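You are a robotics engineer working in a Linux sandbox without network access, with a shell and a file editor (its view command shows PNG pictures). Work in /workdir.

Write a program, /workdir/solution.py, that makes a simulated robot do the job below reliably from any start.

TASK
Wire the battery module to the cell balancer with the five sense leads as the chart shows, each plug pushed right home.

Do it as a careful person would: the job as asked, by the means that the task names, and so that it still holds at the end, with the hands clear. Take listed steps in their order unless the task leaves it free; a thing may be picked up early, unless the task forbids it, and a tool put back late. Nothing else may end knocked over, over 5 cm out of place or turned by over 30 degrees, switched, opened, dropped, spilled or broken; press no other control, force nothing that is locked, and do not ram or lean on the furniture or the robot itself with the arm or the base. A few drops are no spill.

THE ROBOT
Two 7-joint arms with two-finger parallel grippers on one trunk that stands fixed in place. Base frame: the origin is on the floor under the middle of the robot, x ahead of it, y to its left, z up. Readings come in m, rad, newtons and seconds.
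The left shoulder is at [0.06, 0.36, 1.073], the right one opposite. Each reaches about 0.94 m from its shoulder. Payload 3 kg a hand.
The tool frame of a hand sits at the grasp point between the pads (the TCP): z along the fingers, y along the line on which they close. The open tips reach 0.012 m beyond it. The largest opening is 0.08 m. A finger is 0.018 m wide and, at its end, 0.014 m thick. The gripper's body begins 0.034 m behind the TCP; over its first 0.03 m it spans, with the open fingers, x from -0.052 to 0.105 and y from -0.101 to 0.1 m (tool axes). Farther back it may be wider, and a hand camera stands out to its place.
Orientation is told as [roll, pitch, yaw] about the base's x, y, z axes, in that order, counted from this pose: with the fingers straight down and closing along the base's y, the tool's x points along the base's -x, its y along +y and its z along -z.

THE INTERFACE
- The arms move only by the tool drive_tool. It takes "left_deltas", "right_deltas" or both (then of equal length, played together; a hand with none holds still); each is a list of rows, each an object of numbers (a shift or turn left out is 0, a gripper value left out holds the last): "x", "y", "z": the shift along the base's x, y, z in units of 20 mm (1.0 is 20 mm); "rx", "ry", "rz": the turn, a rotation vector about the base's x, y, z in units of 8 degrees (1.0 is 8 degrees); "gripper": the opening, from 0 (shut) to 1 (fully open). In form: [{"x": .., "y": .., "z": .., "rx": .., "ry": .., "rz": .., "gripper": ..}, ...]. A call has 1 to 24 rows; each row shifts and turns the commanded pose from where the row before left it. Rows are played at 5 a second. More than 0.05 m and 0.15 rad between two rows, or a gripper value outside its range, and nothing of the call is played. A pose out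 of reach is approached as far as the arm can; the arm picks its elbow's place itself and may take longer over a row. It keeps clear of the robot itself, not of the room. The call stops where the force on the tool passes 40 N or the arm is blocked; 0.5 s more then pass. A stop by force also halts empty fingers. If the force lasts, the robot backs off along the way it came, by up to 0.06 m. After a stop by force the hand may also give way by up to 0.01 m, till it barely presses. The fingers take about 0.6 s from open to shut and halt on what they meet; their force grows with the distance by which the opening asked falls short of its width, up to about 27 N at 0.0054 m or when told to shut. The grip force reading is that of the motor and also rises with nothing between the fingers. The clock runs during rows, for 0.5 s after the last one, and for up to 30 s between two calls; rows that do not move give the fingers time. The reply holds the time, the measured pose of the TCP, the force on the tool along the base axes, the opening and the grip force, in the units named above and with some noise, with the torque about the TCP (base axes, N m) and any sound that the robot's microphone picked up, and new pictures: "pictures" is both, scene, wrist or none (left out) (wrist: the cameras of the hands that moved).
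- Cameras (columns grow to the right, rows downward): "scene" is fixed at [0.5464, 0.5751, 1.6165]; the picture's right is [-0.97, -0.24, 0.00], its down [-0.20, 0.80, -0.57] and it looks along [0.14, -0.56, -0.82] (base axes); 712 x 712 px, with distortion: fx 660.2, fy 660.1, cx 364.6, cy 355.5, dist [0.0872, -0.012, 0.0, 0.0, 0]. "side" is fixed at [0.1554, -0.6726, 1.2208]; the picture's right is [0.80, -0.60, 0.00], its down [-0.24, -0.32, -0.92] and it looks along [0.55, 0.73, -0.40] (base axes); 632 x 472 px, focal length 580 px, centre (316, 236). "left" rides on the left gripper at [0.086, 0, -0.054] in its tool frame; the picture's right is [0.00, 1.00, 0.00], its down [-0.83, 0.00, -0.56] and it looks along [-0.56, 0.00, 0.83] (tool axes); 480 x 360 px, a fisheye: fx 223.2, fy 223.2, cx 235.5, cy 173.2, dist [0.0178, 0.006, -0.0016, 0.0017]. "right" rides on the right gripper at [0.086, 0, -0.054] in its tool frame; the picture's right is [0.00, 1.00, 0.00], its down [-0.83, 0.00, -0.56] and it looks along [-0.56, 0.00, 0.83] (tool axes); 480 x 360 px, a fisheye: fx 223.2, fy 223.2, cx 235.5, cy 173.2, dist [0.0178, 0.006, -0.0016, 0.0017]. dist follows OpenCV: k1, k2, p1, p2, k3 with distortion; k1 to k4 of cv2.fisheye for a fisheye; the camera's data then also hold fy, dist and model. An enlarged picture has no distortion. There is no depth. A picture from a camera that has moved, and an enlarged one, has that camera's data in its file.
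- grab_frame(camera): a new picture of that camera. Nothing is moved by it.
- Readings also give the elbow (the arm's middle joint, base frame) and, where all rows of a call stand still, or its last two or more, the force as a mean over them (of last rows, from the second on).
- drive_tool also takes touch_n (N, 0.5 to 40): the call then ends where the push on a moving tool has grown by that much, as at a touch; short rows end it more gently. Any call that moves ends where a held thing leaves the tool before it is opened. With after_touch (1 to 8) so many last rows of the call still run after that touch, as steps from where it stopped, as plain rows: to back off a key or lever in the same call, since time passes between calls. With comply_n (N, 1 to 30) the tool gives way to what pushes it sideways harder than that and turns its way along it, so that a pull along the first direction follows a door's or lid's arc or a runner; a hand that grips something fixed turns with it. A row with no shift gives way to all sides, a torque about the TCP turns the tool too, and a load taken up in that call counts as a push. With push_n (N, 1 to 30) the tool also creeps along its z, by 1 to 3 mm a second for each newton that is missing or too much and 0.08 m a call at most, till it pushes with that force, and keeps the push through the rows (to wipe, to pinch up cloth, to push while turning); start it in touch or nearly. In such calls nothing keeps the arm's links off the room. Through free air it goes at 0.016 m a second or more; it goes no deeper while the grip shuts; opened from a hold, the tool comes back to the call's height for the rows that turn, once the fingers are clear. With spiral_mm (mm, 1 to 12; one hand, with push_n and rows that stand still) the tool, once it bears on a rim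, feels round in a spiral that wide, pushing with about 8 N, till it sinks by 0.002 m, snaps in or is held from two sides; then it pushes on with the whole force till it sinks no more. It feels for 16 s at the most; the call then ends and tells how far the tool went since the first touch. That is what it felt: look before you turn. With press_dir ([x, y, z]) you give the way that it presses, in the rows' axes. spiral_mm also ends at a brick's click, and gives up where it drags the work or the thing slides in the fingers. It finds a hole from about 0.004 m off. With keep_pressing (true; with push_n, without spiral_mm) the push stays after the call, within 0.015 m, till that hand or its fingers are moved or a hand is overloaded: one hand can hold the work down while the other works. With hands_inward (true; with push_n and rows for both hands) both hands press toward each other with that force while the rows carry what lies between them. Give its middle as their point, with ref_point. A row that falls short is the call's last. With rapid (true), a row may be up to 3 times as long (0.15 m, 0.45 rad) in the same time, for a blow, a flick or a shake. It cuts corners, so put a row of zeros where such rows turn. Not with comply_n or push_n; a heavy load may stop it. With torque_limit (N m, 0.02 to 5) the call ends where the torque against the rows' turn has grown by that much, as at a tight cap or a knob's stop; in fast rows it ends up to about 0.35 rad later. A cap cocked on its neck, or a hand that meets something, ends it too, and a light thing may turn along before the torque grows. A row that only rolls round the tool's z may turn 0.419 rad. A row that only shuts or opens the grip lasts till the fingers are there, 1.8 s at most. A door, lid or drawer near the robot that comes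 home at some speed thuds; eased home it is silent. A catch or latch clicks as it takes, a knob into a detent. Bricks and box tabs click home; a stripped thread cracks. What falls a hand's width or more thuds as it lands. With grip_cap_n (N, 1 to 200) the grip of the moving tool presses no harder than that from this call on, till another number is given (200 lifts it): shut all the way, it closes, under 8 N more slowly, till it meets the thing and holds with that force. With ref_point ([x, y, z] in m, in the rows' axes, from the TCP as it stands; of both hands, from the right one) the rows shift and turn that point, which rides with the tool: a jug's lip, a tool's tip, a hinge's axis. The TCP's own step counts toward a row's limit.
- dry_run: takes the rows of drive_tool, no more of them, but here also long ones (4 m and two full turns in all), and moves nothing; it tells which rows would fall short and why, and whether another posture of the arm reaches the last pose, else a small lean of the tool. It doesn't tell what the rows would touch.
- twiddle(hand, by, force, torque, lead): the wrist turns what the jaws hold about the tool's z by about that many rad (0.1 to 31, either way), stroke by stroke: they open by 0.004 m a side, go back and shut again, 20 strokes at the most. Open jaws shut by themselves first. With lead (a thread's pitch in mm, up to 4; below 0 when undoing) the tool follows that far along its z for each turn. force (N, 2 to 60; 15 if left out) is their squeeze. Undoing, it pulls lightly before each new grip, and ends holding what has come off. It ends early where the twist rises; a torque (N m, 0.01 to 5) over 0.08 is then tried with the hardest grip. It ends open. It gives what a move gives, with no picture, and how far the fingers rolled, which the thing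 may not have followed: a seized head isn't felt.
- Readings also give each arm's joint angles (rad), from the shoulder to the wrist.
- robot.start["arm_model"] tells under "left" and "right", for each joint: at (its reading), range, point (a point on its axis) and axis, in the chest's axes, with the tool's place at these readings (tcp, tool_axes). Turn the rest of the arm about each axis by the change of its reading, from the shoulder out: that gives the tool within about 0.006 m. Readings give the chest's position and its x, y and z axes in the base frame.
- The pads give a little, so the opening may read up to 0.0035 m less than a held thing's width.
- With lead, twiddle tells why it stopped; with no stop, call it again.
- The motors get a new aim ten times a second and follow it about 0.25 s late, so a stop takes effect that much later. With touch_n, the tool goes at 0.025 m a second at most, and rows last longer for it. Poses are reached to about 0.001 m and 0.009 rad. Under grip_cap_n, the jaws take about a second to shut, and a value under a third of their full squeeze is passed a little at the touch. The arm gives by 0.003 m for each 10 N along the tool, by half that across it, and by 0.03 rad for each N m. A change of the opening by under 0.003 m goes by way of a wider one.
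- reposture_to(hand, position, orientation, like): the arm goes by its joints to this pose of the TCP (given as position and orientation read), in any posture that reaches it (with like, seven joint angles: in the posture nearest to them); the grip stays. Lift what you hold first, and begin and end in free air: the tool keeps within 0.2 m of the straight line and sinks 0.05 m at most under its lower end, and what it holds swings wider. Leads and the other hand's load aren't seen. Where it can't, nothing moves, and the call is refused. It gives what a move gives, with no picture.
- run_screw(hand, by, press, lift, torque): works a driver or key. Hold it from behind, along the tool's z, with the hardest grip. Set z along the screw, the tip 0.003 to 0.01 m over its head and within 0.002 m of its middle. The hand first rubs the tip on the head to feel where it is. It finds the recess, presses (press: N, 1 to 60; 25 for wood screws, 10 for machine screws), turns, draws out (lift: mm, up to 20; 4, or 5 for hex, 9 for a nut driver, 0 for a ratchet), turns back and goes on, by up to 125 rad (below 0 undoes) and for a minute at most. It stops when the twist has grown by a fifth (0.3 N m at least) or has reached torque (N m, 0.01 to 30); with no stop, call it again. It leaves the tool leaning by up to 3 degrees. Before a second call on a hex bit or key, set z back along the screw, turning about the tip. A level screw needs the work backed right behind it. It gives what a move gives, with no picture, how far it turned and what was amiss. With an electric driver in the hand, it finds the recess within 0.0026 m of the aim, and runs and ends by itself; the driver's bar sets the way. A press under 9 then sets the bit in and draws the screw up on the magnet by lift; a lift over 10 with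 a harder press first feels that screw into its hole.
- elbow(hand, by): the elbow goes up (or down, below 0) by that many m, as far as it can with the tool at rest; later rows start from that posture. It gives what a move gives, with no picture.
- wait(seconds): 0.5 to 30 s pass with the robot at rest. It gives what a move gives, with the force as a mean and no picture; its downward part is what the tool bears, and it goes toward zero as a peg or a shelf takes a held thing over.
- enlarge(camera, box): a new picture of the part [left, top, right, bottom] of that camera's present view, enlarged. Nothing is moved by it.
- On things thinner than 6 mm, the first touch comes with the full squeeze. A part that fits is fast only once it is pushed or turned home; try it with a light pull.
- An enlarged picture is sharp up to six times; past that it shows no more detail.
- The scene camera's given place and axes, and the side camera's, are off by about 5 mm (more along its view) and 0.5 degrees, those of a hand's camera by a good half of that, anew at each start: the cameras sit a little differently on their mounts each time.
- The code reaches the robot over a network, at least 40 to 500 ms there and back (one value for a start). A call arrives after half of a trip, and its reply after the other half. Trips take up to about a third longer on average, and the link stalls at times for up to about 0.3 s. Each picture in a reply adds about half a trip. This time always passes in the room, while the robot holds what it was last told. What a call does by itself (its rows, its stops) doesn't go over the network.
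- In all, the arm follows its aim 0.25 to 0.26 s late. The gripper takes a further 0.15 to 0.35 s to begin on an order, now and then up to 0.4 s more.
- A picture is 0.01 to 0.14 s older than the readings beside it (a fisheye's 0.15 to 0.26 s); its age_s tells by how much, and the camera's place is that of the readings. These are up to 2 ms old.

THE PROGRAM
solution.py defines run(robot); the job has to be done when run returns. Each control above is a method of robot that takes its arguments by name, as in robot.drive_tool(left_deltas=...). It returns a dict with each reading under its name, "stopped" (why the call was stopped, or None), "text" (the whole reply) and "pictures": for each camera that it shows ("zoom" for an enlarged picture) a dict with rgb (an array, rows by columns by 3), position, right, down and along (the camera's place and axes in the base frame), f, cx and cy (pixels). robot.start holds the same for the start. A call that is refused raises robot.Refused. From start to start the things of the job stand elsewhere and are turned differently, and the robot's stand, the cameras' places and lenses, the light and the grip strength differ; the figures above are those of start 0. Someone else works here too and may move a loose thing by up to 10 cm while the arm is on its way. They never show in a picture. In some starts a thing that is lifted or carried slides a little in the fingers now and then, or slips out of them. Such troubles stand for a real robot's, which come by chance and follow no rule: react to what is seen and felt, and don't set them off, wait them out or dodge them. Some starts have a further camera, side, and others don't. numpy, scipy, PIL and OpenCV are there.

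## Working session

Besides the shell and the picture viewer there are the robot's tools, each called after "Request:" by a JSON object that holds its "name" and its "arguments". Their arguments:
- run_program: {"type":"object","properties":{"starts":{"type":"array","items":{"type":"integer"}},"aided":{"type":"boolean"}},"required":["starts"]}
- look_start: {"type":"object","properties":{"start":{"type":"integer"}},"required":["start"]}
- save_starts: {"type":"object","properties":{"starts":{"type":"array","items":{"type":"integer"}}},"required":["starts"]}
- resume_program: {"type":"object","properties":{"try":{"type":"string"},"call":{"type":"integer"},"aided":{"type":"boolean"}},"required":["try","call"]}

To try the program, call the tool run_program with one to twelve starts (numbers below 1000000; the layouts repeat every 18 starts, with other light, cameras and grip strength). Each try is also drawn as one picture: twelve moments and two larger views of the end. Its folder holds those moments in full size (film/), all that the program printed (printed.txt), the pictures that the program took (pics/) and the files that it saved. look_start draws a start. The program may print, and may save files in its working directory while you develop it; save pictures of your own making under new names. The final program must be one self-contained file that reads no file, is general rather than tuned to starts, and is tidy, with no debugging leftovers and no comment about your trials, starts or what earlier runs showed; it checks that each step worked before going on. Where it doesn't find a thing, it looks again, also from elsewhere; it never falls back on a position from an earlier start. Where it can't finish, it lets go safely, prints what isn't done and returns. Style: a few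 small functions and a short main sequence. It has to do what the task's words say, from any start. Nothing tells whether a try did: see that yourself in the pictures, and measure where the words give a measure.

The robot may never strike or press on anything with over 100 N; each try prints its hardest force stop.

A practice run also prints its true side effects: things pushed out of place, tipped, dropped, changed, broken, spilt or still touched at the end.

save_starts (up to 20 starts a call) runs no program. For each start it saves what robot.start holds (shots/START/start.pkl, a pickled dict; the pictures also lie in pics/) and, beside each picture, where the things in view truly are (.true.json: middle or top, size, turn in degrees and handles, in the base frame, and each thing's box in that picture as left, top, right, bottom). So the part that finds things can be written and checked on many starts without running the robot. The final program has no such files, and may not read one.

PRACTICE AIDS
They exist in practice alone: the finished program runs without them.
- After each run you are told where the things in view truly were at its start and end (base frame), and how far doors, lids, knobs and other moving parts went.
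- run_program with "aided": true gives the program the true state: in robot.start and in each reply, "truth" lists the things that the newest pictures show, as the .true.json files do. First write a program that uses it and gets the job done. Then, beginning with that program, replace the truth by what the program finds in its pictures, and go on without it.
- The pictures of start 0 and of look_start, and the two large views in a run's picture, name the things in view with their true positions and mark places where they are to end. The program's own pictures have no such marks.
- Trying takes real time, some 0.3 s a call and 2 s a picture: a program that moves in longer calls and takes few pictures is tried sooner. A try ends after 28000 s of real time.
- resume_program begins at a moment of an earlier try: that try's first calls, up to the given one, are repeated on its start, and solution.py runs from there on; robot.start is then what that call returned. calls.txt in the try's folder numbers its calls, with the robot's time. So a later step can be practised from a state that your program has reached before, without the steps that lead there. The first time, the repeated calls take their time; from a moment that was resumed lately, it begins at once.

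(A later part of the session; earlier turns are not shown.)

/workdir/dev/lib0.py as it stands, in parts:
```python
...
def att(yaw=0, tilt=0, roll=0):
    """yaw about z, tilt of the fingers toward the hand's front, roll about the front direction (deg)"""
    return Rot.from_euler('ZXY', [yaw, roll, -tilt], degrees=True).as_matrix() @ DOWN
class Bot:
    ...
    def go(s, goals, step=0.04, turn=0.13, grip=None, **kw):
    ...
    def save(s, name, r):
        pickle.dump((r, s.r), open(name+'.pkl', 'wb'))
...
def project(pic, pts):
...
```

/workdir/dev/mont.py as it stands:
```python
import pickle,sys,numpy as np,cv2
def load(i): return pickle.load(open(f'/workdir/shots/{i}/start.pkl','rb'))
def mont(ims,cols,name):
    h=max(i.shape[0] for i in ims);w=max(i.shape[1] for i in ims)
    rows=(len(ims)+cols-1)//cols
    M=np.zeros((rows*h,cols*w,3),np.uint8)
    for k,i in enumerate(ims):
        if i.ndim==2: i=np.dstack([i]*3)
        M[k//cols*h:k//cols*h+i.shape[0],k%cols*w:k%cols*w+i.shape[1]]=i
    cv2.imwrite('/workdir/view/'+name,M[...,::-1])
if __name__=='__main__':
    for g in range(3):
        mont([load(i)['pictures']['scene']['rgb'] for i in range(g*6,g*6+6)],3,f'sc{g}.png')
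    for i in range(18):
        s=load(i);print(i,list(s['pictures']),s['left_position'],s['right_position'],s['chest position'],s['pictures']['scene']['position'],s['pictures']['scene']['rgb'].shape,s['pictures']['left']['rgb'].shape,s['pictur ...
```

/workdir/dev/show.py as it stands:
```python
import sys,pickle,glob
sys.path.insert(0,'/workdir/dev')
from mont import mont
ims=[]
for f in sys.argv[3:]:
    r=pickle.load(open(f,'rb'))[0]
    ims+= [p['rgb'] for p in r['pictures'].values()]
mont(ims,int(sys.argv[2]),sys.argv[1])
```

```bash
cd /workdir/runs/005_start0; python3 ../../dev/show.py a.png 4 a.pkl b.pkl c.pkl d.pkl; cat printed.txt
```

```text
left 38.7 [0.7541, 0.2545, 0.7987] [0.009, -0.253, 0.0] [-0.7, 0.6, -1.8] [0.0, -0.02, 0.02] 0.0113 26.3 ['the left tool went since the first touch: [0.0135, 0.0014, 0.0021]', 'heard: snap', 'stopped in row 2 (left hand): it sank and bears again, or is held from two sides; the commanded pose is now the measured one']
left 39.8 [0.7541, 0.2545, 0.7987] [0.009, -0.253, 0.0] [-0.7, 0.8, -0.5] [0.0, -0.05, -0.01] 0.0113 27.1 []
left 41.7 [0.7542, 0.2544, 0.7987] [0.01, -0.251, 0.0] [-8.1, 1.4, 1.3] [0.06, -0.02, -0.01] 0.0113 27.0 []
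left 42.9 [0.7542, 0.2544, 0.7987] [0.01, -0.251, 0.0] [-15.0, 0.8, 4.5] [0.01, -0.12, 0.0] 0.0113 27.4 []
left 44.1 [0.7542, 0.2544, 0.7987] [0.01, -0.248, 0.0] [-21.1, 2.4, 6.1] [0.06, -0.1, 0.05] 0.0113 26.4 []
left 45.3 [0.7544, 0.2544, 0.7985] [0.011, -0.243, 0.0] [-26.2, 1.3, 6.4] [0.03, -0.07, 0.06] 0.0113 27.2 []
left 46.5 [0.7548, 0.2545, 0.7983] [0.012, -0.236, 0.0] [-31.2, 2.6, 7.6] [0.06, 0.11, 0.04] 0.0113 26.6 []
left 48.0 [0.7548, 0.2546, 0.7982] [0.011, -0.237, 0.0] [-22.7, 1.8, 3.6] [-0.02, 0.16, 0.01] 0.0113 26.6 []
left 49.2 [0.7547, 0.2546, 0.7982] [0.011, -0.243, 0.0] [-11.6, 0.0, 1.2] [-0.02, 0.13, 0.0] 0.0113 27.0 []
left 50.4 [0.7546, 0.2546, 0.7981] [0.009, -0.246, -0.002] [-5.1, -0.3, -0.9] [0.01, 0.13, -0.03] 0.0113 26.8 []
left 51.6 [0.7546, 0.2546, 0.798] [0.009, -0.248, 0.0] [-0.6, -0.3, -3.0] [0.0, 0.14, -0.01] 0.0113 26.6 []
left 52.8 [0.7537, 0.2546, 0.7978] [0.009, -0.25, 0.0] [7.5, -0.9, -6.2] [-0.03, 0.13, -0.04] 0.0113 27.4 []
left 54.0 [0.7512, 0.2546, 0.798] [0.009, -0.25, 0.0] [8.0, -0.6, -5.5] [-0.03, 0.11, -0.01] 0.0113 26.9 []
left 55.2 [0.747, 0.2546, 0.7981] [0.009, -0.248, 0.0] [2.7, -1.7, -4.9] [-0.06, 0.11, -0.06] 0.0113 26.8 []
left 56.4 [0.7438, 0.2546, 0.7979] [0.009, -0.249, -0.002] [0.1, -1.4, -3.4] [0.0, 0.08, -0.07] 0.0113 27.3 ['heard: pop']
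left 57.6 [0.742, 0.2545, 0.799] [0.009, -0.253, 0.0] [-1.0, 0.4, -0.9] [0.03, 0.01, -0.01] 0.0113 27.2 []
left 58.9 [0.7398, 0.2548, 0.7987] [0.009, -0.253, 0.0] [0.8, 0.1, -0.5] [0.03, 0.01, 0.01] 0.0113 27.5 []
left 60.1 [0.7371, 0.2542, 0.7985] [0.009, -0.253, 0.0] [0.7, -0.2, -0.4] [0.03, -0.02, -0.01] 0.0113 26.3 []
left 61.3 [0.7343, 0.2538, 0.7986] [0.009, -0.253, 0.0] [0.6, -0.8, -0.1] [-0.04, 0.04, 0.01] 0.0113 26.7 []
left 62.5 [0.7322, 0.2543, 0.7995] [0.009, -0.253, 0.0] [0.5, 0.6, -0.1] [-0.02, -0.01, 0.02] 0.0113 26.7 []
left 63.7 [0.7288, 0.2536, 0.7992] [0.009, -0.253, 0.0] [0.2, -1.0, -0.3] [0.01, 0.0, 0.05] 0.0113 27.3 []
left 65.1 [0.7308, 0.2531, 0.7992] [0.009, -0.253, 0.0] [0.4, 0.4, -0.6] [0.01, 0.02, 0.01] 0.0113 27.0 []
left 66.3 [0.7334, 0.2536, 0.7993] [0.009, -0.253, 0.0] [0.0, 0.4, -0.1] [-0.01, 0.03, 0.0] 0.0113 27.7 []
left 67.5 [0.7358, 0.2539, 0.799] [0.009, -0.253, 0.0] [-0.4, -0.3, -0.6] [-0.02, 0.0, 0.01] 0.0113 27.2 []
left 68.7 [0.7392, 0.2532, 0.799] [0.009, -0.253, 0.0] [-0.7, 0.8, 0.0] [0.04, 0.02, -0.03] 0.0113 27.1 []
left 69.9 [0.7419, 0.2533, 0.7986] [0.009, -0.251, 0.002] [-2.1, 0.8, -1.5] [0.02, 0.06, 0.05] 0.0113 26.8 []
left 71.1 [0.7444, 0.2542, 0.7977] [0.01, -0.251, 0.003] [-1.9, 3.1, -1.0] [0.0, 0.06, 0.07] 0.0113 26.7 []
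left 72.3 [0.7476, 0.2543, 0.7979] [0.01, -0.25, 0.003] [-2.0, 2.6, -1.7] [0.02, 0.08, 0.08] 0.0113 27.1 []
left 73.5 [0.7485, 0.2543, 0.7978] [0.01, -0.248, 0.002] [-3.8, 1.8, -0.4] [-0.02, 0.07, 0.05] 0.0113 27.5 []
left 74.7 [0.7501, 0.2543, 0.7978] [0.01, -0.248, 0.002] [-7.5, 1.8, 0.2] [0.02, 0.12, 0.03] 0.0113 26.5 []
left 76.0 [0.7526, 0.2546, 0.7979] [0.009, -0.249, 0.0] [-7.7, -0.1, 0.1] [0.04, 0.07, 0.01] 0.0113 27.0 []
left 77.2 [0.7546, 0.2544, 0.7981] [0.009, -0.248, 0.002] [-7.9, 1.2, -0.1] [0.01, 0.1, 0.03] 0.0113 27.0 ['heard: snap']
left 78.4 [0.7547, 0.2544, 0.7982] [0.01, -0.243, 0.0] [-15.9, 0.8, 1.2] [-0.03, 0.16, -0.01] 0.0113 26.9 []
left 79.6 [0.7548, 0.2543, 0.7982] [0.01, -0.239, 0.0] [-24.2, 2.2, 4.6] [0.04, 0.12, 0.06] 0.0113 26.9 []
left 80.8 [0.7548, 0.2543, 0.7983] [0.012, -0.237, 0.0] [-31.4, 4.3, 6.0] [0.04, 0.13, 0.01] 0.0113 27.2 []
```

View /workdir/view/a.png

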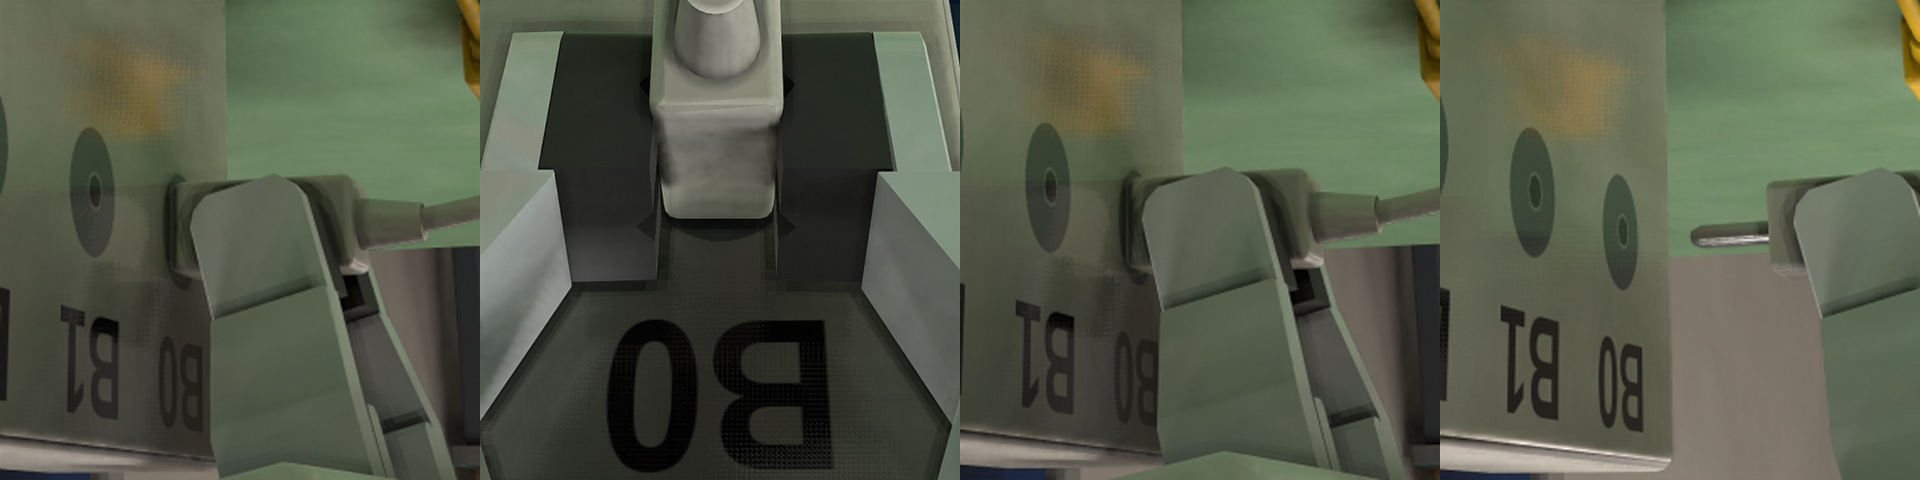

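```bash
cd /workdir; cat > dev/e5.py <<'E'
def run(robot):
    b = Bot(robot)
    r = b.go({'left': ([0.59, 0.34, 0.93], att(0, 15)), 'right': ([0.59, -0.10, 0.93], att(0, 15))})
    r = b.r = robot.drive_tool(left_deltas=[{}], right_deltas=[{}], pictures='wrist')
    b.save('v1', r)
    r = b.go({'left': ([0.66, 0.28, 0.87], att(0, 25)), 'right': ([0.66, -0.04, 0.87], att(0, 25))})
    r = b.r = robot.drive_tool(left_deltas=[{}], right_deltas=[{}], pictures='wrist')
    b.save('v2', r)
E
cat dev/lib0.py dev/e5.py > solution.py
```

```text
(no output)
```

Request:
{"name": "run_program", "arguments": {"starts": [18,19,20,21,22,23,24,25,26]}}

```text
start 18: the program ran to its end; ended at 5 s after 4 calls; force stops 0; side effects: none; picture: runs/006_start18/film.png
truly, at the start (base frame, m): black sense lead middle [0.662, 0.113, 0.743]; black plug middle [0.657, 0.384, 0.747], turned -178.0 degrees; black plug middle [0.722, -0.145, 0.752], turned -148.0 degrees; white sense lead middle [0.569, -0.017, 0.742]; white plug middle [0.562, 0.255, 0.747], turned -179.0 degrees; white plug middle [0.575, -0.289, 0.747], turned -179.0 degrees; yellow sense lead middle [0.726, 0.069, 0.742]; yellow plug middle [0.731, 0.341, 0.747], turned 179.0 degrees; yellow plug middle [0.72, -0.203, 0.747], turned 179.0 degrees; blue sense lead middle [0.663, -0.123, 0.742]; blue plug middle [0.625, 0.146, 0.747], turned -172.0 degrees; blue plug middle [0.701, -0.392, 0.747], turned -172.0 degrees; red sense lead middle [0.674, -0.02, 0.743]; red plug middle [0.693, 0.249, 0.747], turned 175.0 degrees; red plug middle [0.646, -0.288, 0.747], turned 175.0 degrees
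truly, at the end (base frame, m): black sense lead middle [0.662, 0.113, 0.743]; black plug middle [0.657, 0.384, 0.747], turned -178.0 degrees; black plug middle [0.722, -0.145, 0.752], turned -148.0 degrees; white sense lead middle [0.569, -0.017, 0.742]; white plug middle [0.562, 0.255, 0.747], turned -179.0 degrees; white plug middle [0.575, -0.289, 0.747], turned -179.0 degrees; yellow sense lead middle [0.726, 0.069, 0.742]; yellow plug middle [0.731, 0.341, 0.747], turned 179.0 degrees; yellow plug middle [0.72, -0.203, 0.747], turned 179.0 degrees; blue sense lead middle [0.663, -0.123, 0.742]; blue plug middle [0.625, 0.146, 0.747], turned -172.0 degrees; blue plug middle [0.701, -0.392, 0.747], turned -172.0 degrees; red sense lead middle [0.674, -0.02, 0.743]; red plug middle [0.693, 0.249, 0.747], turned 175.0 degrees; red plug middle [0.646, -0.288, 0.747], turned 175.0 degrees; wiring chart middle [1.06, -0.077, 0.902], turned -111.0 degrees

start 19: the program ran to its end; ended at 7 s after 4 calls; force stops 0; side effects: none; picture: runs/006_start19/film.png
truly, at the start (base frame, m): black sense lead middle [0.713, 0.302, 0.742]; black plug middle [0.77, 0.568, 0.747], turned 168.0 degrees; black plug middle [0.655, 0.036, 0.747], turned 168.0 degrees; white sense lead middle [0.592, 0.32, 0.742]; white plug middle [0.593, 0.588, 0.747], turned -180.0 degrees; white plug middle [0.592, 0.062, 0.747], turned 155.0 degrees; yellow sense lead middle [0.757, 0.173, 0.742]; yellow plug middle [0.716, 0.441, 0.747], turned -164.0 degrees; yellow plug middle [0.776, -0.098, 0.747], turned -176.0 degrees; blue sense lead middle [0.568, 0.229, 0.743]; blue plug middle [0.613, 0.493, 0.747], turned 175.0 degrees; blue plug middle [0.566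, -0.035, 0.747], turned 180.0 degrees; red sense lead middle [0.703, 0.057, 0.743]; red plug middle [0.708, 0.329, 0.747], turned -179.0 degrees; red plug middle [0.677, -0.213, 0.747], turned 173.0 degrees
truly, at the end (base frame, m): black sense lead middle [0.713, 0.302, 0.742]; black plug middle [0.77, 0.568, 0.747], turned 168.0 degrees; black plug middle [0.655, 0.036, 0.747], turned 168.0 degrees; white sense lead middle [0.592, 0.32, 0.742]; white plug middle [0.593, 0.588, 0.747], turned -180.0 degrees; white plug middle [0.592, 0.062, 0.747], turned 155.0 degrees; yellow sense lead middle [0.757, 0.173, 0.742]; yellow plug middle [0.716, 0.441, 0.747], turned -164.0 degrees; yellow plug middle [0.776, -0.098, 0.747], turned -176.0 degrees; blue sense lead middle [0.568, 0.229, 0.743]; blue plug middle [0.613, 0.493, 0.747], turned 175.0 degrees; blue plug middle [0.566, -0.035, 0.747], turned 180.0 degrees; red sense lead middle [0.703, 0.057, 0.743]; red plug middle [0.708, 0.329, 0.747], turned -179.0 degrees; red plug middle [0.677, -0.213, 0.747], turned 173.0 degrees; wiring chart middle [1.016, -0.008, 0.902], turned -110.0 degrees

start 20: the program ran to its end; ended at 6 s after 4 calls; force stops 0; side effects: none; picture: runs/006_start20/film.png
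truly, at the start (base frame, m): black sense lead middle [0.643, 0.287, 0.742]; black plug middle [0.626, 0.555, 0.747], turned 175.0 degrees; black plug middle [0.666, 0.017, 0.747], turned -176.0 degrees; white sense lead middle [0.65, 0.328, 0.743]; white plug middle [0.681, 0.597, 0.747], turned 170.0 degrees; white plug middle [0.593, 0.064, 0.749], turned 162.0 degrees; yellow sense lead middle [0.741, 0.315, 0.742]; yellow plug middle [0.77, 0.585, 0.747], turned 174.0 degrees; yellow plug middle [0.712, 0.045, 0.747], turned 174.0 degrees; blue sense lead middle [0.592, 0.229, 0.742]; blue plug middle [0.597, 0.5, 0.747], turned -179.0 degrees; blue plug middle [0.601, -0.041, 0.747], turned 176.0 degrees; red sense lead middle [0.697, 0.216, 0.742]; red plug middle [0.708, 0.487, 0.747], turned 178.0 degrees; red plug middle [0.686, -0.056, 0.747], turned 178.0 degrees
truly, at the end (base frame, m): black sense lead middle [0.643, 0.287, 0.742]; black plug middle [0.626, 0.555, 0.747], turned 175.0 degrees; black plug middle [0.666, 0.017, 0.747], turned -176.0 degrees; white sense lead middle [0.65, 0.328, 0.743]; white plug middle [0.681, 0.597, 0.747], turned 170.0 degrees; white plug middle [0.593, 0.064, 0.749], turned 162.0 degrees; yellow sense lead middle [0.741, 0.315, 0.742]; yellow plug middle [0.77, 0.585, 0.747], turned 174.0 degrees; yellow plug middle [0.712, 0.045, 0.747], turned 174.0 degrees; blue sense lead middle [0.592, 0.229, 0.742]; blue plug middle [0.597, 0.5, 0.747], turned -179.0 degrees; blue plug middle [0.601, -0.041, 0.747], turned 176.0 degrees; red sense lead middle [0.697, 0.216, 0.742]; red plug middle [0.708, 0.487, 0.747], turned 178.0 degrees; red plug middle [0.686, -0.056, 0.747], turned 178.0 degrees; wiring chart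 middle [1.062, 0.119, 0.902], turned -109.0 degrees

start 21: the program ran to its end; ended at 6 s after 4 calls; force stops 0; side effects: none; picture: runs/006_start21/film.png
truly, at the start (base frame, m): black sense lead middle [0.662, 0.159, 0.743]; black plug middle [0.684, 0.427, 0.747], turned 174.0 degrees; black plug middle [0.638, -0.109, 0.747], turned 176.0 degrees; white sense lead middle [0.615, 0.253, 0.742]; white plug middle [0.637, 0.524, 0.747], turned 175.0 degrees; white plug middle [0.592, -0.018, 0.747], turned 175.0 degrees; yellow sense lead middle [0.754, 0.091, 0.742]; yellow plug middle [0.74, 0.363, 0.747], turned -177.0 degrees; yellow plug middle [0.769, -0.18, 0.747], turned -177.0 degrees; blue sense lead middle [0.628, 0.084, 0.743]; blue plug middle [0.639, 0.355, 0.747], turned 178.0 degrees; blue plug middle [0.618, -0.186, 0.747], turned 172.0 degrees; red sense lead middle [0.633, -0.008, 0.742]; red plug middle [0.69, 0.257, 0.747], turned 170.0 degrees; red plug middle [0.576, -0.274, 0.747], turned 168.0 degrees
truly, at the end (base frame, m): black sense lead middle [0.662, 0.159, 0.743]; black plug middle [0.684, 0.427, 0.747], turned 174.0 degrees; black plug middle [0.638, -0.109, 0.747], turned 176.0 degrees; white sense lead middle [0.615, 0.253, 0.742]; white plug middle [0.637, 0.524, 0.747], turned 175.0 degrees; white plug middle [0.592, -0.018, 0.747], turned 175.0 degrees; yellow sense lead middle [0.754, 0.091, 0.742]; yellow plug middle [0.74, 0.363, 0.747], turned -177.0 degrees; yellow plug middle [0.769, -0.18, 0.747], turned -177.0 degrees; blue sense lead middle [0.628, 0.084, 0.743]; blue plug middle [0.639, 0.355, 0.747], turned 178.0 degrees; blue plug middle [0.618, -0.186, 0.747], turned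 172.0 degrees; red sense lead middle [0.633, -0.008, 0.742]; red plug middle [0.69, 0.257, 0.747], turned 170.0 degrees; red plug middle [0.576, -0.274, 0.747], turned 168.0 degrees; wiring chart middle [0.994, -0.177, 0.902], turned -115.0 degrees

start 22: the program ran to its end; ended at 6 s after 4 calls; force stops 0; side effects: none; picture: runs/006_start22/film.png
truly, at the start (base frame, m): black sense lead middle [0.76, 0.265, 0.742]; black plug middle [0.772, 0.537, 0.747], turned 177.0 degrees; black plug middle [0.747, -0.006, 0.747], turned 177.0 degrees; white sense lead middle [0.628, 0.211, 0.742]; white plug middle [0.622, 0.483, 0.747], turned -179.0 degrees; white plug middle [0.635, -0.061, 0.747], turned -179.0 degrees; yellow sense lead middle [0.723, 0.188, 0.742]; yellow plug middle [0.726, 0.458, 0.747], turned -179.0 degrees; yellow plug middle [0.722, -0.082, 0.747], turned 176.0 degrees; blue sense lead middle [0.704, 0.001, 0.744]; blue plug middle [0.746, 0.266, 0.747], turned -178.0 degrees; blue plug middle [0.655, -0.265, 0.747], turned 171.0 degrees; red sense lead middle [0.696, 0.032, 0.742]; red plug middle [0.699, 0.3, 0.747], turned -178.0 degrees; red plug middle [0.701, -0.236, 0.747], turned 179.0 degrees; wiring chart middle [1.049, -0.143, 0.902], turned -74.0 degrees
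truly, at the end (base frame, m): black sense lead middle [0.76, 0.265, 0.742]; black plug middle [0.772, 0.537, 0.747], turned 177.0 degrees; black plug middle [0.747, -0.006, 0.747], turned 177.0 degrees; white sense lead middle [0.628, 0.211, 0.742]; white plug middle [0.622, 0.483, 0.747], turned -179.0 degrees; white plug middle [0.635, -0.061, 0.747], turned -179.0 degrees; yellow sense lead middle [0.723, 0.188, 0.742]; yellow plug middle [0.726, 0.458, 0.747], turned -179.0 degrees; yellow plug middle [0.722, -0.082, 0.747], turned 176.0 degrees; blue sense lead middle [0.704, 0.001, 0.744]; blue plug middle [0.746, 0.266, 0.747], turned -178.0 degrees; blue plug middle [0.655, -0.265, 0.747], turned 171.0 degrees; red sense lead middle [0.696, 0.032, 0.742]; red plug middle [0.699, 0.3, 0.747], turned -178.0 degrees; red plug middle [0.701, -0.236, 0.747], turned 179.0 degrees; wiring chart middle [1.049, -0.143, 0.902], turned -74.0 degrees

start 23: the program ran to its end; ended at 5 s after 4 calls; force stops 0; side effects: none; picture: runs/006_start23/film.png
truly, at the start (base frame, m): black sense lead middle [0.748, 0.225, 0.742]; black plug middle [0.753, 0.497, 0.747], turned 179.0 degrees; black plug middle [0.744, -0.047, 0.747], turned 179.0 degrees; white sense lead middle [0.651, 0.192, 0.742]; white plug middle [0.663, 0.464, 0.747], turned 177.0 degrees; white plug middle [0.657, -0.079, 0.747], turned -176.0 degrees; yellow sense lead middle [0.732, 0.143, 0.743]; yellow plug middle [0.74, 0.415, 0.747], turned 179.0 degrees; yellow plug middle [0.725, -0.128, 0.747], turned -174.0 degrees; blue sense lead middle [0.63, -0.004, 0.742]; blue plug middle [0.612, 0.267, 0.747], turned -176.0 degrees; blue plug middle [0.65, -0.275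, 0.747], turned -176.0 degrees; red sense lead middle [0.729, -0.049, 0.742]; red plug middle [0.68, 0.218, 0.747], turned -169.0 degrees; red plug middle [0.78, -0.315, 0.747], turned -169.0 degrees
truly, at the end (base frame, m): black sense lead middle [0.748, 0.225, 0.742]; black plug middle [0.753, 0.497, 0.747], turned 179.0 degrees; black plug middle [0.744, -0.047, 0.747], turned 179.0 degrees; white sense lead middle [0.651, 0.192, 0.742]; white plug middle [0.663, 0.464, 0.747], turned 177.0 degrees; white plug middle [0.657, -0.079, 0.747], turned -176.0 degrees; yellow sense lead middle [0.732, 0.143, 0.743]; yellow plug middle [0.74, 0.415, 0.747], turned 179.0 degrees; yellow plug middle [0.725, -0.128, 0.747], turned -174.0 degrees; blue sense lead middle [0.63, -0.004, 0.742]; blue plug middle [0.612, 0.267, 0.747], turned -176.0 degrees; blue plug middle [0.65, -0.275, 0.747], turned -176.0 degrees; red sense lead middle [0.729, -0.049, 0.742]; red plug middle [0.68, 0.218, 0.747], turned -169.0 degrees; red plug middle [0.78, -0.315, 0.747], turned -169.0 degrees; wiring chart middle [1.036, -0.2, 0.902], turned -87.0 degrees

start 24: the program ran to its end; ended at 5 s after 4 calls; force stops 0; side effects: none; picture: runs/006_start24/film.png
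truly, at the start (base frame, m): black sense lead middle [0.731, 0.115, 0.742]; black plug middle [0.74, 0.387, 0.747], turned 178.0 degrees; black plug middle [0.722, -0.157, 0.747], turned 178.0 degrees; white sense lead middle [0.622, 0.258, 0.742]; white plug middle [0.644, 0.529, 0.747], turned 175.0 degrees; white plug middle [0.599, -0.013, 0.747], turned 175.0 degrees; yellow sense lead middle [0.711, 0.231, 0.742]; yellow plug middle [0.709, 0.503, 0.747], turned -180.0 degrees; yellow plug middle [0.713, -0.04, 0.747], turned -180.0 degrees; blue sense lead middle [0.57, 0.068, 0.742]; blue plug middle [0.569, 0.34, 0.747], turned -180.0 degrees; blue plug middle [0.571, -0.204, 0.747], turned -180.0 degrees; red sense lead middle [0.662, 0.017, 0.742]; red plug middle [0.695, 0.287, 0.747], turned 173.0 degrees; red plug middle [0.63, -0.253, 0.747], turned 173.0 degrees
truly, at the end (base frame, m): black sense lead middle [0.731, 0.115, 0.742]; black plug middle [0.74, 0.387, 0.747], turned 178.0 degrees; black plug middle [0.722, -0.157, 0.747], turned 178.0 degrees; white sense lead middle [0.622, 0.258, 0.742]; white plug middle [0.644, 0.529, 0.747], turned 175.0 degrees; white plug middle [0.599, -0.013, 0.747], turned 175.0 degrees; yellow sense lead middle [0.711, 0.231, 0.742]; yellow plug middle [0.709, 0.503, 0.747], turned -180.0 degrees; yellow plug middle [0.713, -0.04, 0.747], turned -180.0 degrees; blue sense lead middle [0.57, 0.068, 0.742]; blue plug middle [0.569, 0.34, 0.747], turned -180.0 degrees; blue plug middle [0.571, -0.204, 0.747], turned -180.0 degrees; red sense lead middle [0.662, 0.017, 0.742]; red plug middle [0.695, 0.287, 0.747], turned 173.0 degrees; red plug middle [0.63, -0.253, 0.747], turned 173.0 degrees; wiring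 chart middle [1.046, -0.031, 0.902], turned -80.0 degrees

start 25: the program ran to its end; ended at 5 s after 4 calls; force stops 0; side effects: none; picture: runs/006_start25/film.png
truly, at the start (base frame, m): black sense lead middle [0.658, 0.272, 0.742]; black plug middle [0.656, 0.544, 0.747], turned -180.0 degrees; black plug middle [0.66, 0.0, 0.747], turned -180.0 degrees; white sense lead middle [0.581, 0.275, 0.742]; white plug middle [0.577, 0.546, 0.747], turned -179.0 degrees; white plug middle [0.585, 0.003, 0.747], turned -175.0 degrees; yellow sense lead middle [0.742, 0.269, 0.743]; yellow plug middle [0.777, 0.536, 0.747], turned 159.0 degrees; yellow plug middle [0.714, -0.001, 0.747], turned 172.0 degrees; blue sense lead middle [0.605, 0.153, 0.742]; blue plug middle [0.62, 0.425, 0.747], turned 177.0 degrees; blue plug middle [0.587, -0.118, 0.747], turned 175.0 degrees; red sense lead middle [0.713, 0.152, 0.742]; red plug middle [0.697, 0.423, 0.747], turned -177.0 degrees; red plug middle [0.729, -0.119, 0.747], turned -177.0 degrees
truly, at the end (base frame, m): black sense lead middle [0.658, 0.272, 0.742]; black plug middle [0.656, 0.544, 0.747], turned -180.0 degrees; black plug middle [0.66, 0.0, 0.747], turned -180.0 degrees; white sense lead middle [0.581, 0.275, 0.742]; white plug middle [0.577, 0.546, 0.747], turned -179.0 degrees; white plug middle [0.585, 0.003, 0.747], turned -175.0 degrees; yellow sense lead middle [0.742, 0.269, 0.743]; yellow plug middle [0.777, 0.536, 0.747], turned 159.0 degrees; yellow plug middle [0.714, -0.001, 0.747], turned 172.0 degrees; blue sense lead middle [0.605, 0.153, 0.742]; blue plug middle [0.62, 0.425, 0.747], turned 177.0 degrees; blue plug middle [0.587, -0.118, 0.747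], turned 175.0 degrees; red sense lead middle [0.713, 0.152, 0.742]; red plug middle [0.697, 0.423, 0.747], turned -177.0 degrees; red plug middle [0.729, -0.119, 0.747], turned -177.0 degrees; wiring chart middle [1.059, 0.014, 0.902], turned -69.0 degrees

start 26: the program ran to its end; ended at 5 s after 4 calls; force stops 0; side effects: none; picture: runs/006_start26/film.png
truly, at the start (base frame, m): black sense lead middle [0.71, 0.349, 0.743]; black plug middle [0.754, 0.617, 0.747], turned 170.0 degrees; black plug middle [0.663, 0.081, 0.747], turned 171.0 degrees; white sense lead middle [0.613, 0.298, 0.742]; white plug middle [0.642, 0.568, 0.747], turned 174.0 degrees; white plug middle [0.585, 0.028, 0.747], turned 174.0 degrees; yellow sense lead middle [0.751, 0.266, 0.742]; yellow plug middle [0.777, 0.537, 0.747], turned 172.0 degrees; yellow plug middle [0.727, -0.004, 0.747], turned 175.0 degrees; blue sense lead middle [0.623, 0.23, 0.743]; blue plug middle [0.602, 0.5, 0.747], turned -177.0 degrees; blue plug middle [0.642, -0.041, 0.747], turned -176.0 degrees; red sense lead middle [0.692, 0.216, 0.742]; red plug middle [0.697, 0.484, 0.747], turned 178.0 degrees; red plug middle [0.688, -0.052, 0.747], turned 179.0 degrees
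truly, at the end (base frame, m): black sense lead middle [0.71, 0.349, 0.743]; black plug middle [0.754, 0.617, 0.747], turned 170.0 degrees; black plug middle [0.663, 0.081, 0.747], turned 171.0 degrees; white sense lead middle [0.613, 0.298, 0.742]; white plug middle [0.642, 0.568, 0.747], turned 174.0 degrees; white plug middle [0.585, 0.028, 0.747], turned 174.0 degrees; yellow sense lead middle [0.751, 0.266, 0.742]; yellow plug middle [0.777, 0.537, 0.747], turned 172.0 degrees; yellow plug middle [0.727, -0.004, 0.747], turned 175.0 degrees; blue sense lead middle [0.623, 0.23, 0.743]; blue plug middle [0.602, 0.5, 0.747], turned -177.0 degrees; blue plug middle [0.642, -0.041, 0.747], turned -176.0 degrees; red sense lead middle [0.692, 0.216, 0.742]; red plug middle [0.697, 0.484, 0.747], turned 178.0 degrees; red plug middle [0.688, -0.052, 0.747], turned 179.0 degrees; wiring chart middle [1.072, 0.011, 0.902], turned -109.0 degrees
```

```bash
cd /workdir/runs; python3 ../dev/show.py a.png 4 006_start{18,19,20,22,23,26}/v1.pkl
```

```text
(no output)
```

View /workdir/view/a.png

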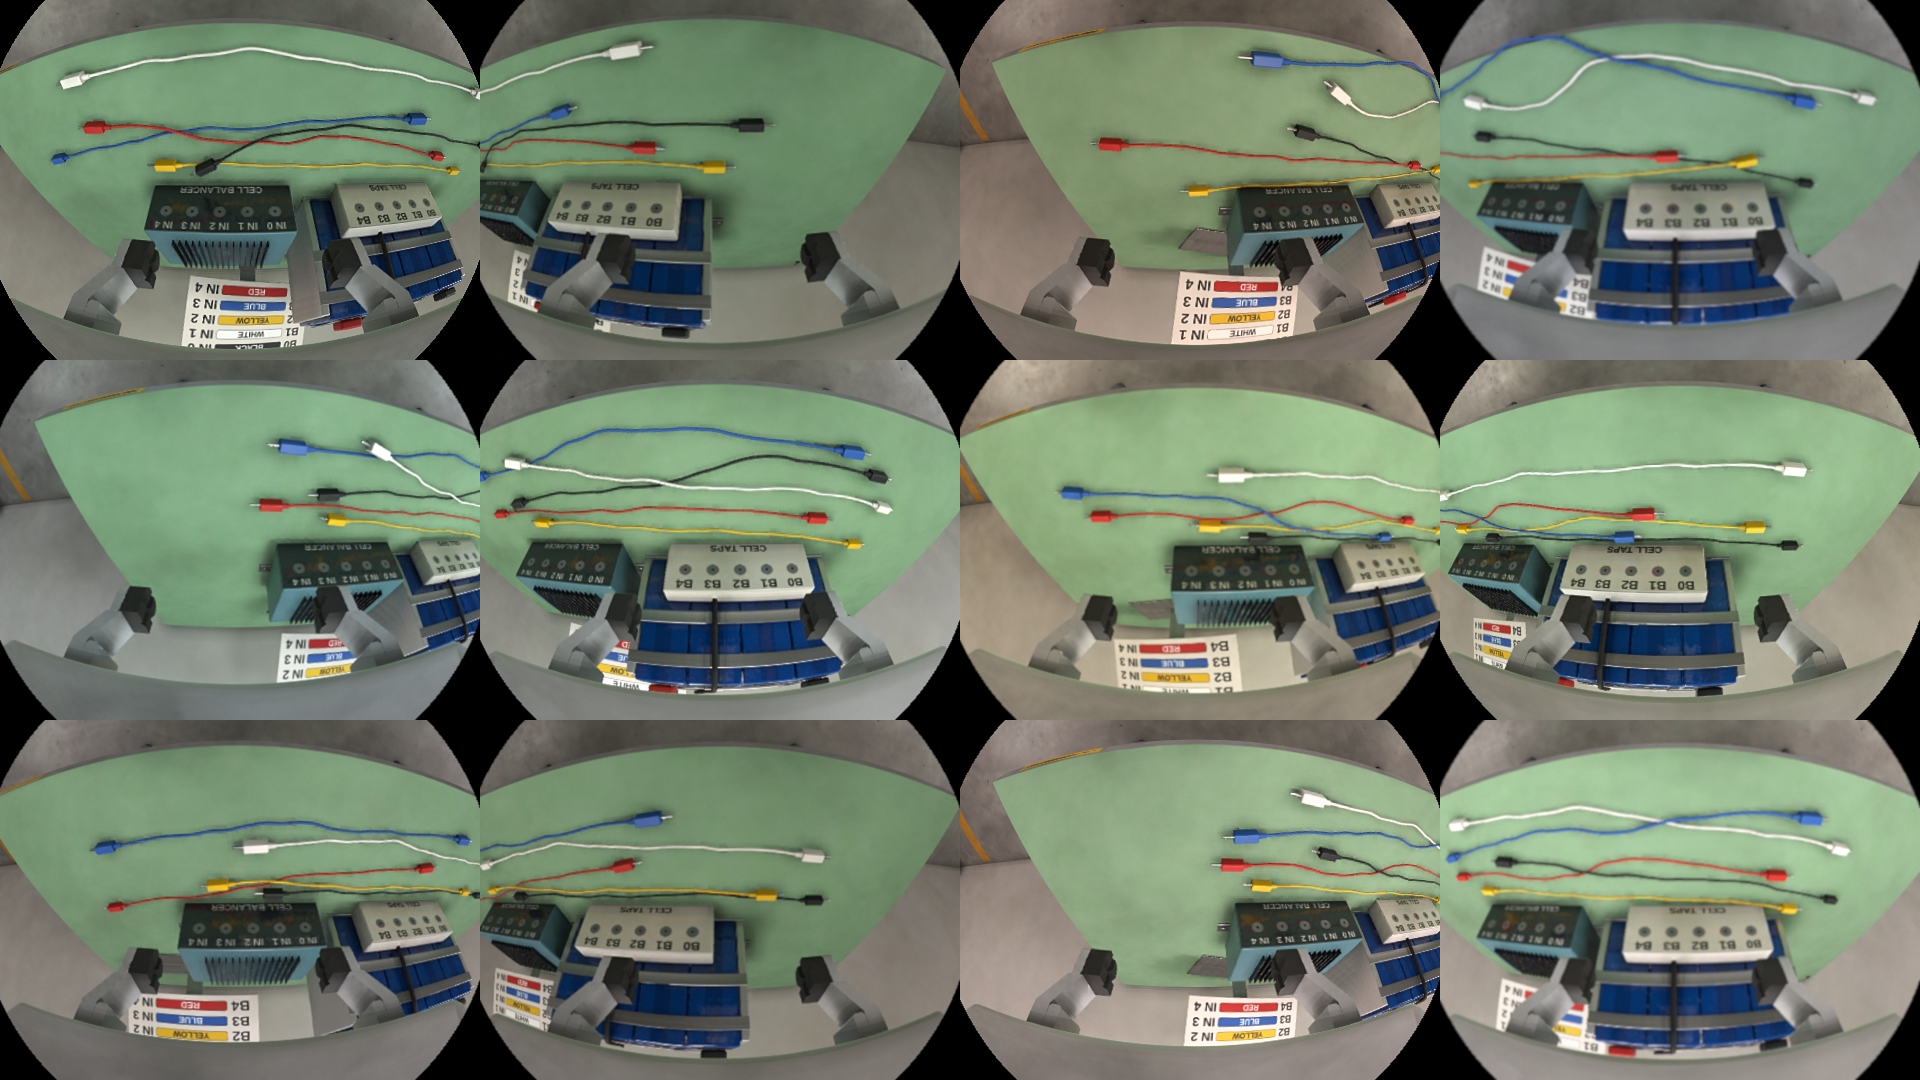

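```bash
cd /workdir; cat > dev/t_sock.py <<'E'
import sys,glob,json,time; sys.path.insert(0,'/workdir/dev')
from lib0 import *
from scipy import ndimage
np.set_printoptions(precision=3,suppress=True,linewidth=200)
def sample(pic, img, pts):
    uv = project(pic, pts).astype(np.float32)
    return cv2.remap(img, uv.reshape(uv.shape[0], -1, 2), None, cv2.INTER_LINEAR).reshape(uv.shape[:-1]+img.shape[2:])
def find_row(pic, sign):
    step = 0.002
    xs, ys = np.arange(0.68, 0.95, step), np.arange(-0.35, 0.35, step) + pic['position'][1]
    grid = np.stack(np.meshgrid(xs, ys, [0.79], indexing='ij'), -1)[:, :, 0]
    grey = np.log(pic['rgb'].astype(np.float32).mean(2) + 10)
    def ring(r): return np.array([sample(pic, grey, grid + [0, r*np.cos(a), r*np.sin(a)]) for a in np.arange(8)*np.pi/4])
    con = np.sort(sign * (ring(0.0055) - ring(0.0135)), 0)[:4].mean(0)
    best = []
    for yaw in np.radians(np.arange(-16, 17, 2)):
        five = np.sort([ndimage.shift(con, np.array([np.sin(yaw), -np.cos(yaw)]) * k*0.04/step, order=1) for k in range(-2, 3)], 0)
        s = five[0]*0.5 + five.mean(0)*0.5
        i, j = np.unravel_index(s.argmax(), s.shape)
        best.append((s[i, j], xs[i], ys[j], np.degrees(yaw)))
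    return np.array(max(best))
if __name__=='__main__':
  for d in sorted(glob.glob('/workdir/runs/00[67]_start*')):
    n=int(d.split('start')[1])%18
    P=pickle.load(open(d+'/v1.pkl','rb'))[0]['pictures']; P2=pickle.load(open(d+'/v2.pkl','rb'))[0]['pictures']
    m,b=find_row(P['left'],-1),find_row(P['right'],1)
    print(n,m,b,find_row(P2['left'],-1),find_row(P2['right'],1))
    T={}
    for f in glob.glob(f'/workdir/shots/{n}/pics/*.true.json'):
        for t in json.load(open(f))['things']:
            if 'plug' in t['name']: T.setdefault(t['name'][:3],set()).add(tuple(t['centre']))
    s='    '
    for k,v in T.items():
        r,l=sorted(v,key=lambda p:p[1])
        def rel(p,D):
            a=np.radians(D[3]); dx,dy=p[0]-D[1],p[1]-D[2]
            return -(dx*np.cos(a)+dy*np.sin(a)), -dx*np.sin(a)+dy*np.cos(a)
        s+='%s L(%3.0f,%4.0f) R(%3.0f,%4.0f) | '%(k,*(np.array(rel(l,m))*1e3),*(np.array(rel(r,b))*1e3))
    print(s)
E
time python3 dev/t_sock.py
```

```text
0 [0.5   0.772 0.17  0.   ] [ 0.479  0.772 -0.121  0.   ] [0.53  0.768 0.174 0.   ] [ 0.442  0.776 -0.124 -2.   ]
    bla L(115, 214) R( 50, -24) | whi L(210,  85) R(197,-168) | yel L( 41, 171) R( 52, -82) | blu L(147, -24) R( 71,-271) | red L( 79,  79) R(126,-167) | 
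1 [0.453 0.77  0.375 0.   ] [0.523 0.774 0.075 0.   ] [0.509 0.77  0.373 0.   ] [0.449 0.778 0.076 2.   ]
    bla L( -1, 192) R(119, -39) | whi L(177, 213) R(182, -14) | yel L( 54,  66) R( -2,-174) | blu L(157, 118) R(208,-110) | red L( 62, -46) R( 97,-288) | 
2 [0.54  0.772 0.378 0.   ] [0.465 0.762 0.071 0.   ] [0.498 0.774 0.38  0.   ] [0.421 0.764 0.071 0.   ]
    bla L(145, 177) R( 96, -54) | whi L( 91, 219) R(169,  -7) | yel L(  2, 207) R( 50, -27) | blu L(175, 121) R(161,-113) | red L( 64, 109) R( 76,-127) | 
3 [0.552 0.772 0.275 0.   ] [ 0.472  0.772 -0.029  0.   ] [0.535 0.77  0.275 0.   ] [ 0.455  0.772 -0.028  0.   ]
    bla L( 88, 152) R(134, -79) | whi L(135, 250) R(180,  12) | yel L( 32,  88) R(  3,-151) | blu L(133,  80) R(154,-157) | red L( 82, -18) R(196,-245) | 
4 [0.539 0.774 0.271 0.   ] [ 0.45   0.776 -0.026  0.   ] [0.516 0.772 0.272 0.   ] [ 0.358  0.778 -0.028  2.   ]
    bla L(  2, 266) R( 29,  20) | whi L(152, 212) R(141, -35) | yel L( 48, 187) R( 54, -56) | blu L( 28,  -5) R(121,-239) | red L( 75,  29) R( 75,-209) | 
5 [0.552 0.776 0.224 0.   ] [ 0.45   0.766 -0.072  0.   ] [0.507 0.776 0.224 0.   ] [ 0.42   0.77  -0.072  0.   ]
    bla L( 23, 272) R( 22,  25) | whi L(113, 240) R(109,  -7) | yel L( 36, 190) R( 41, -57) | blu L(164,  43) R(117,-203) | red L( 96,  -6) R(-14,-243) | 
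6 [0.532 0.77  0.327 0.   ] [0.483 0.772 0.02  0.   ] [0.508 0.772 0.324 0.   ] [0.436 0.772 0.02  0.   ]
    bla L( 30,  60) R( 50,-177) | whi L(126, 202) R(173, -33) | yel L( 61, 176) R( 59, -60) | blu L(201,  13) R(201,-224) | red L( 75, -40) R(142,-273) | 
7 [0.549 0.77  0.375 0.   ] [0.45  0.776 0.075 0.   ] [0.536 0.772 0.377 0.   ] [0.481 0.776 0.075 2.   ]
    bla L(114, 170) R(116, -74) | whi L(193, 172) R(191, -72) | yel L( -7, 162) R( 62, -75) | blu L(151,  50) R(189,-193) | red L( 73,  49) R( 47,-194) | 
8 [0.487 0.776 0.372 0.   ] [0.486 0.766 0.069 0.   ] [0.49  0.776 0.375 0.   ] [0.405 0.768 0.069 0.   ]
    bla L( 22, 245) R(103,  13) | whi L(134, 196) R(181, -40) | yel L( -1, 166) R( 39, -73) | blu L(175, 128) R(124,-109) | red L( 79, 113) R( 78,-120) | 
real	0m9.983s
user	0m9.516s
sys	0m0.370s
```

```bash
cd /workdir; cat > dev/t_dim.py <<'E'
import sys; sys.path.insert(0,'/workdir/dev')
from t_sock import *
from mont import load,mont
def box(lo,hi):
    c=np.array([[x,y,z] for x in (lo[0],hi[0]) for y in (lo[1],hi[1]) for z in (lo[2],hi[2])])
    return [(c[i],c[j]) for i in range(8) for j in range(i) if bin(i^j).count('1')==1]
def draw(pic,segs,k=3):
    im=cv2.resize(pic['rgb'],None,fx=k,fy=k,interpolation=cv2.INTER_CUBIC)
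    for a,b in segs:
        uv=(project(pic,np.linspace(a,b,30))+0.5)*k-0.5
        cv2.polylines(im,[np.round(np.clip(uv,-1e4,1e4)).astype(np.int32)],False,(255,0,255),1)
    return im
def model(m,b):
    m=np.array([m[0],m[1],0.74]);b=np.array([b[0],b[1],0.74])
    return box(m+[0,-.11,0],m+[.03,.11,.085])+box(m+[.03,-.15,0],m+[.21,.15,.21])+box(b+[0,-.11,0],b+[.14,.11,.085])+box(b+[.02,-.08,.085],b+[.12,.08,.1])+box([.52,m[1]-.8,.74],[1.17,m[1]+.55,.74])
P=pickle.load(open('/workdir/runs/006_start18/v1.pkl','rb'))[0]['pictures']
S=load(0)['pictures']
segs=model((.77,.174),(.772,-.124))
mont([draw(P['left'],segs,2),draw(P['right'],segs,2),draw(S['scene'],segs,2)[300:1300,:1000],draw(S['side'],segs,2)[100:,200:]],2,'a.png')
E
python3 dev/t_dim.py
```

```text
(no output)
```

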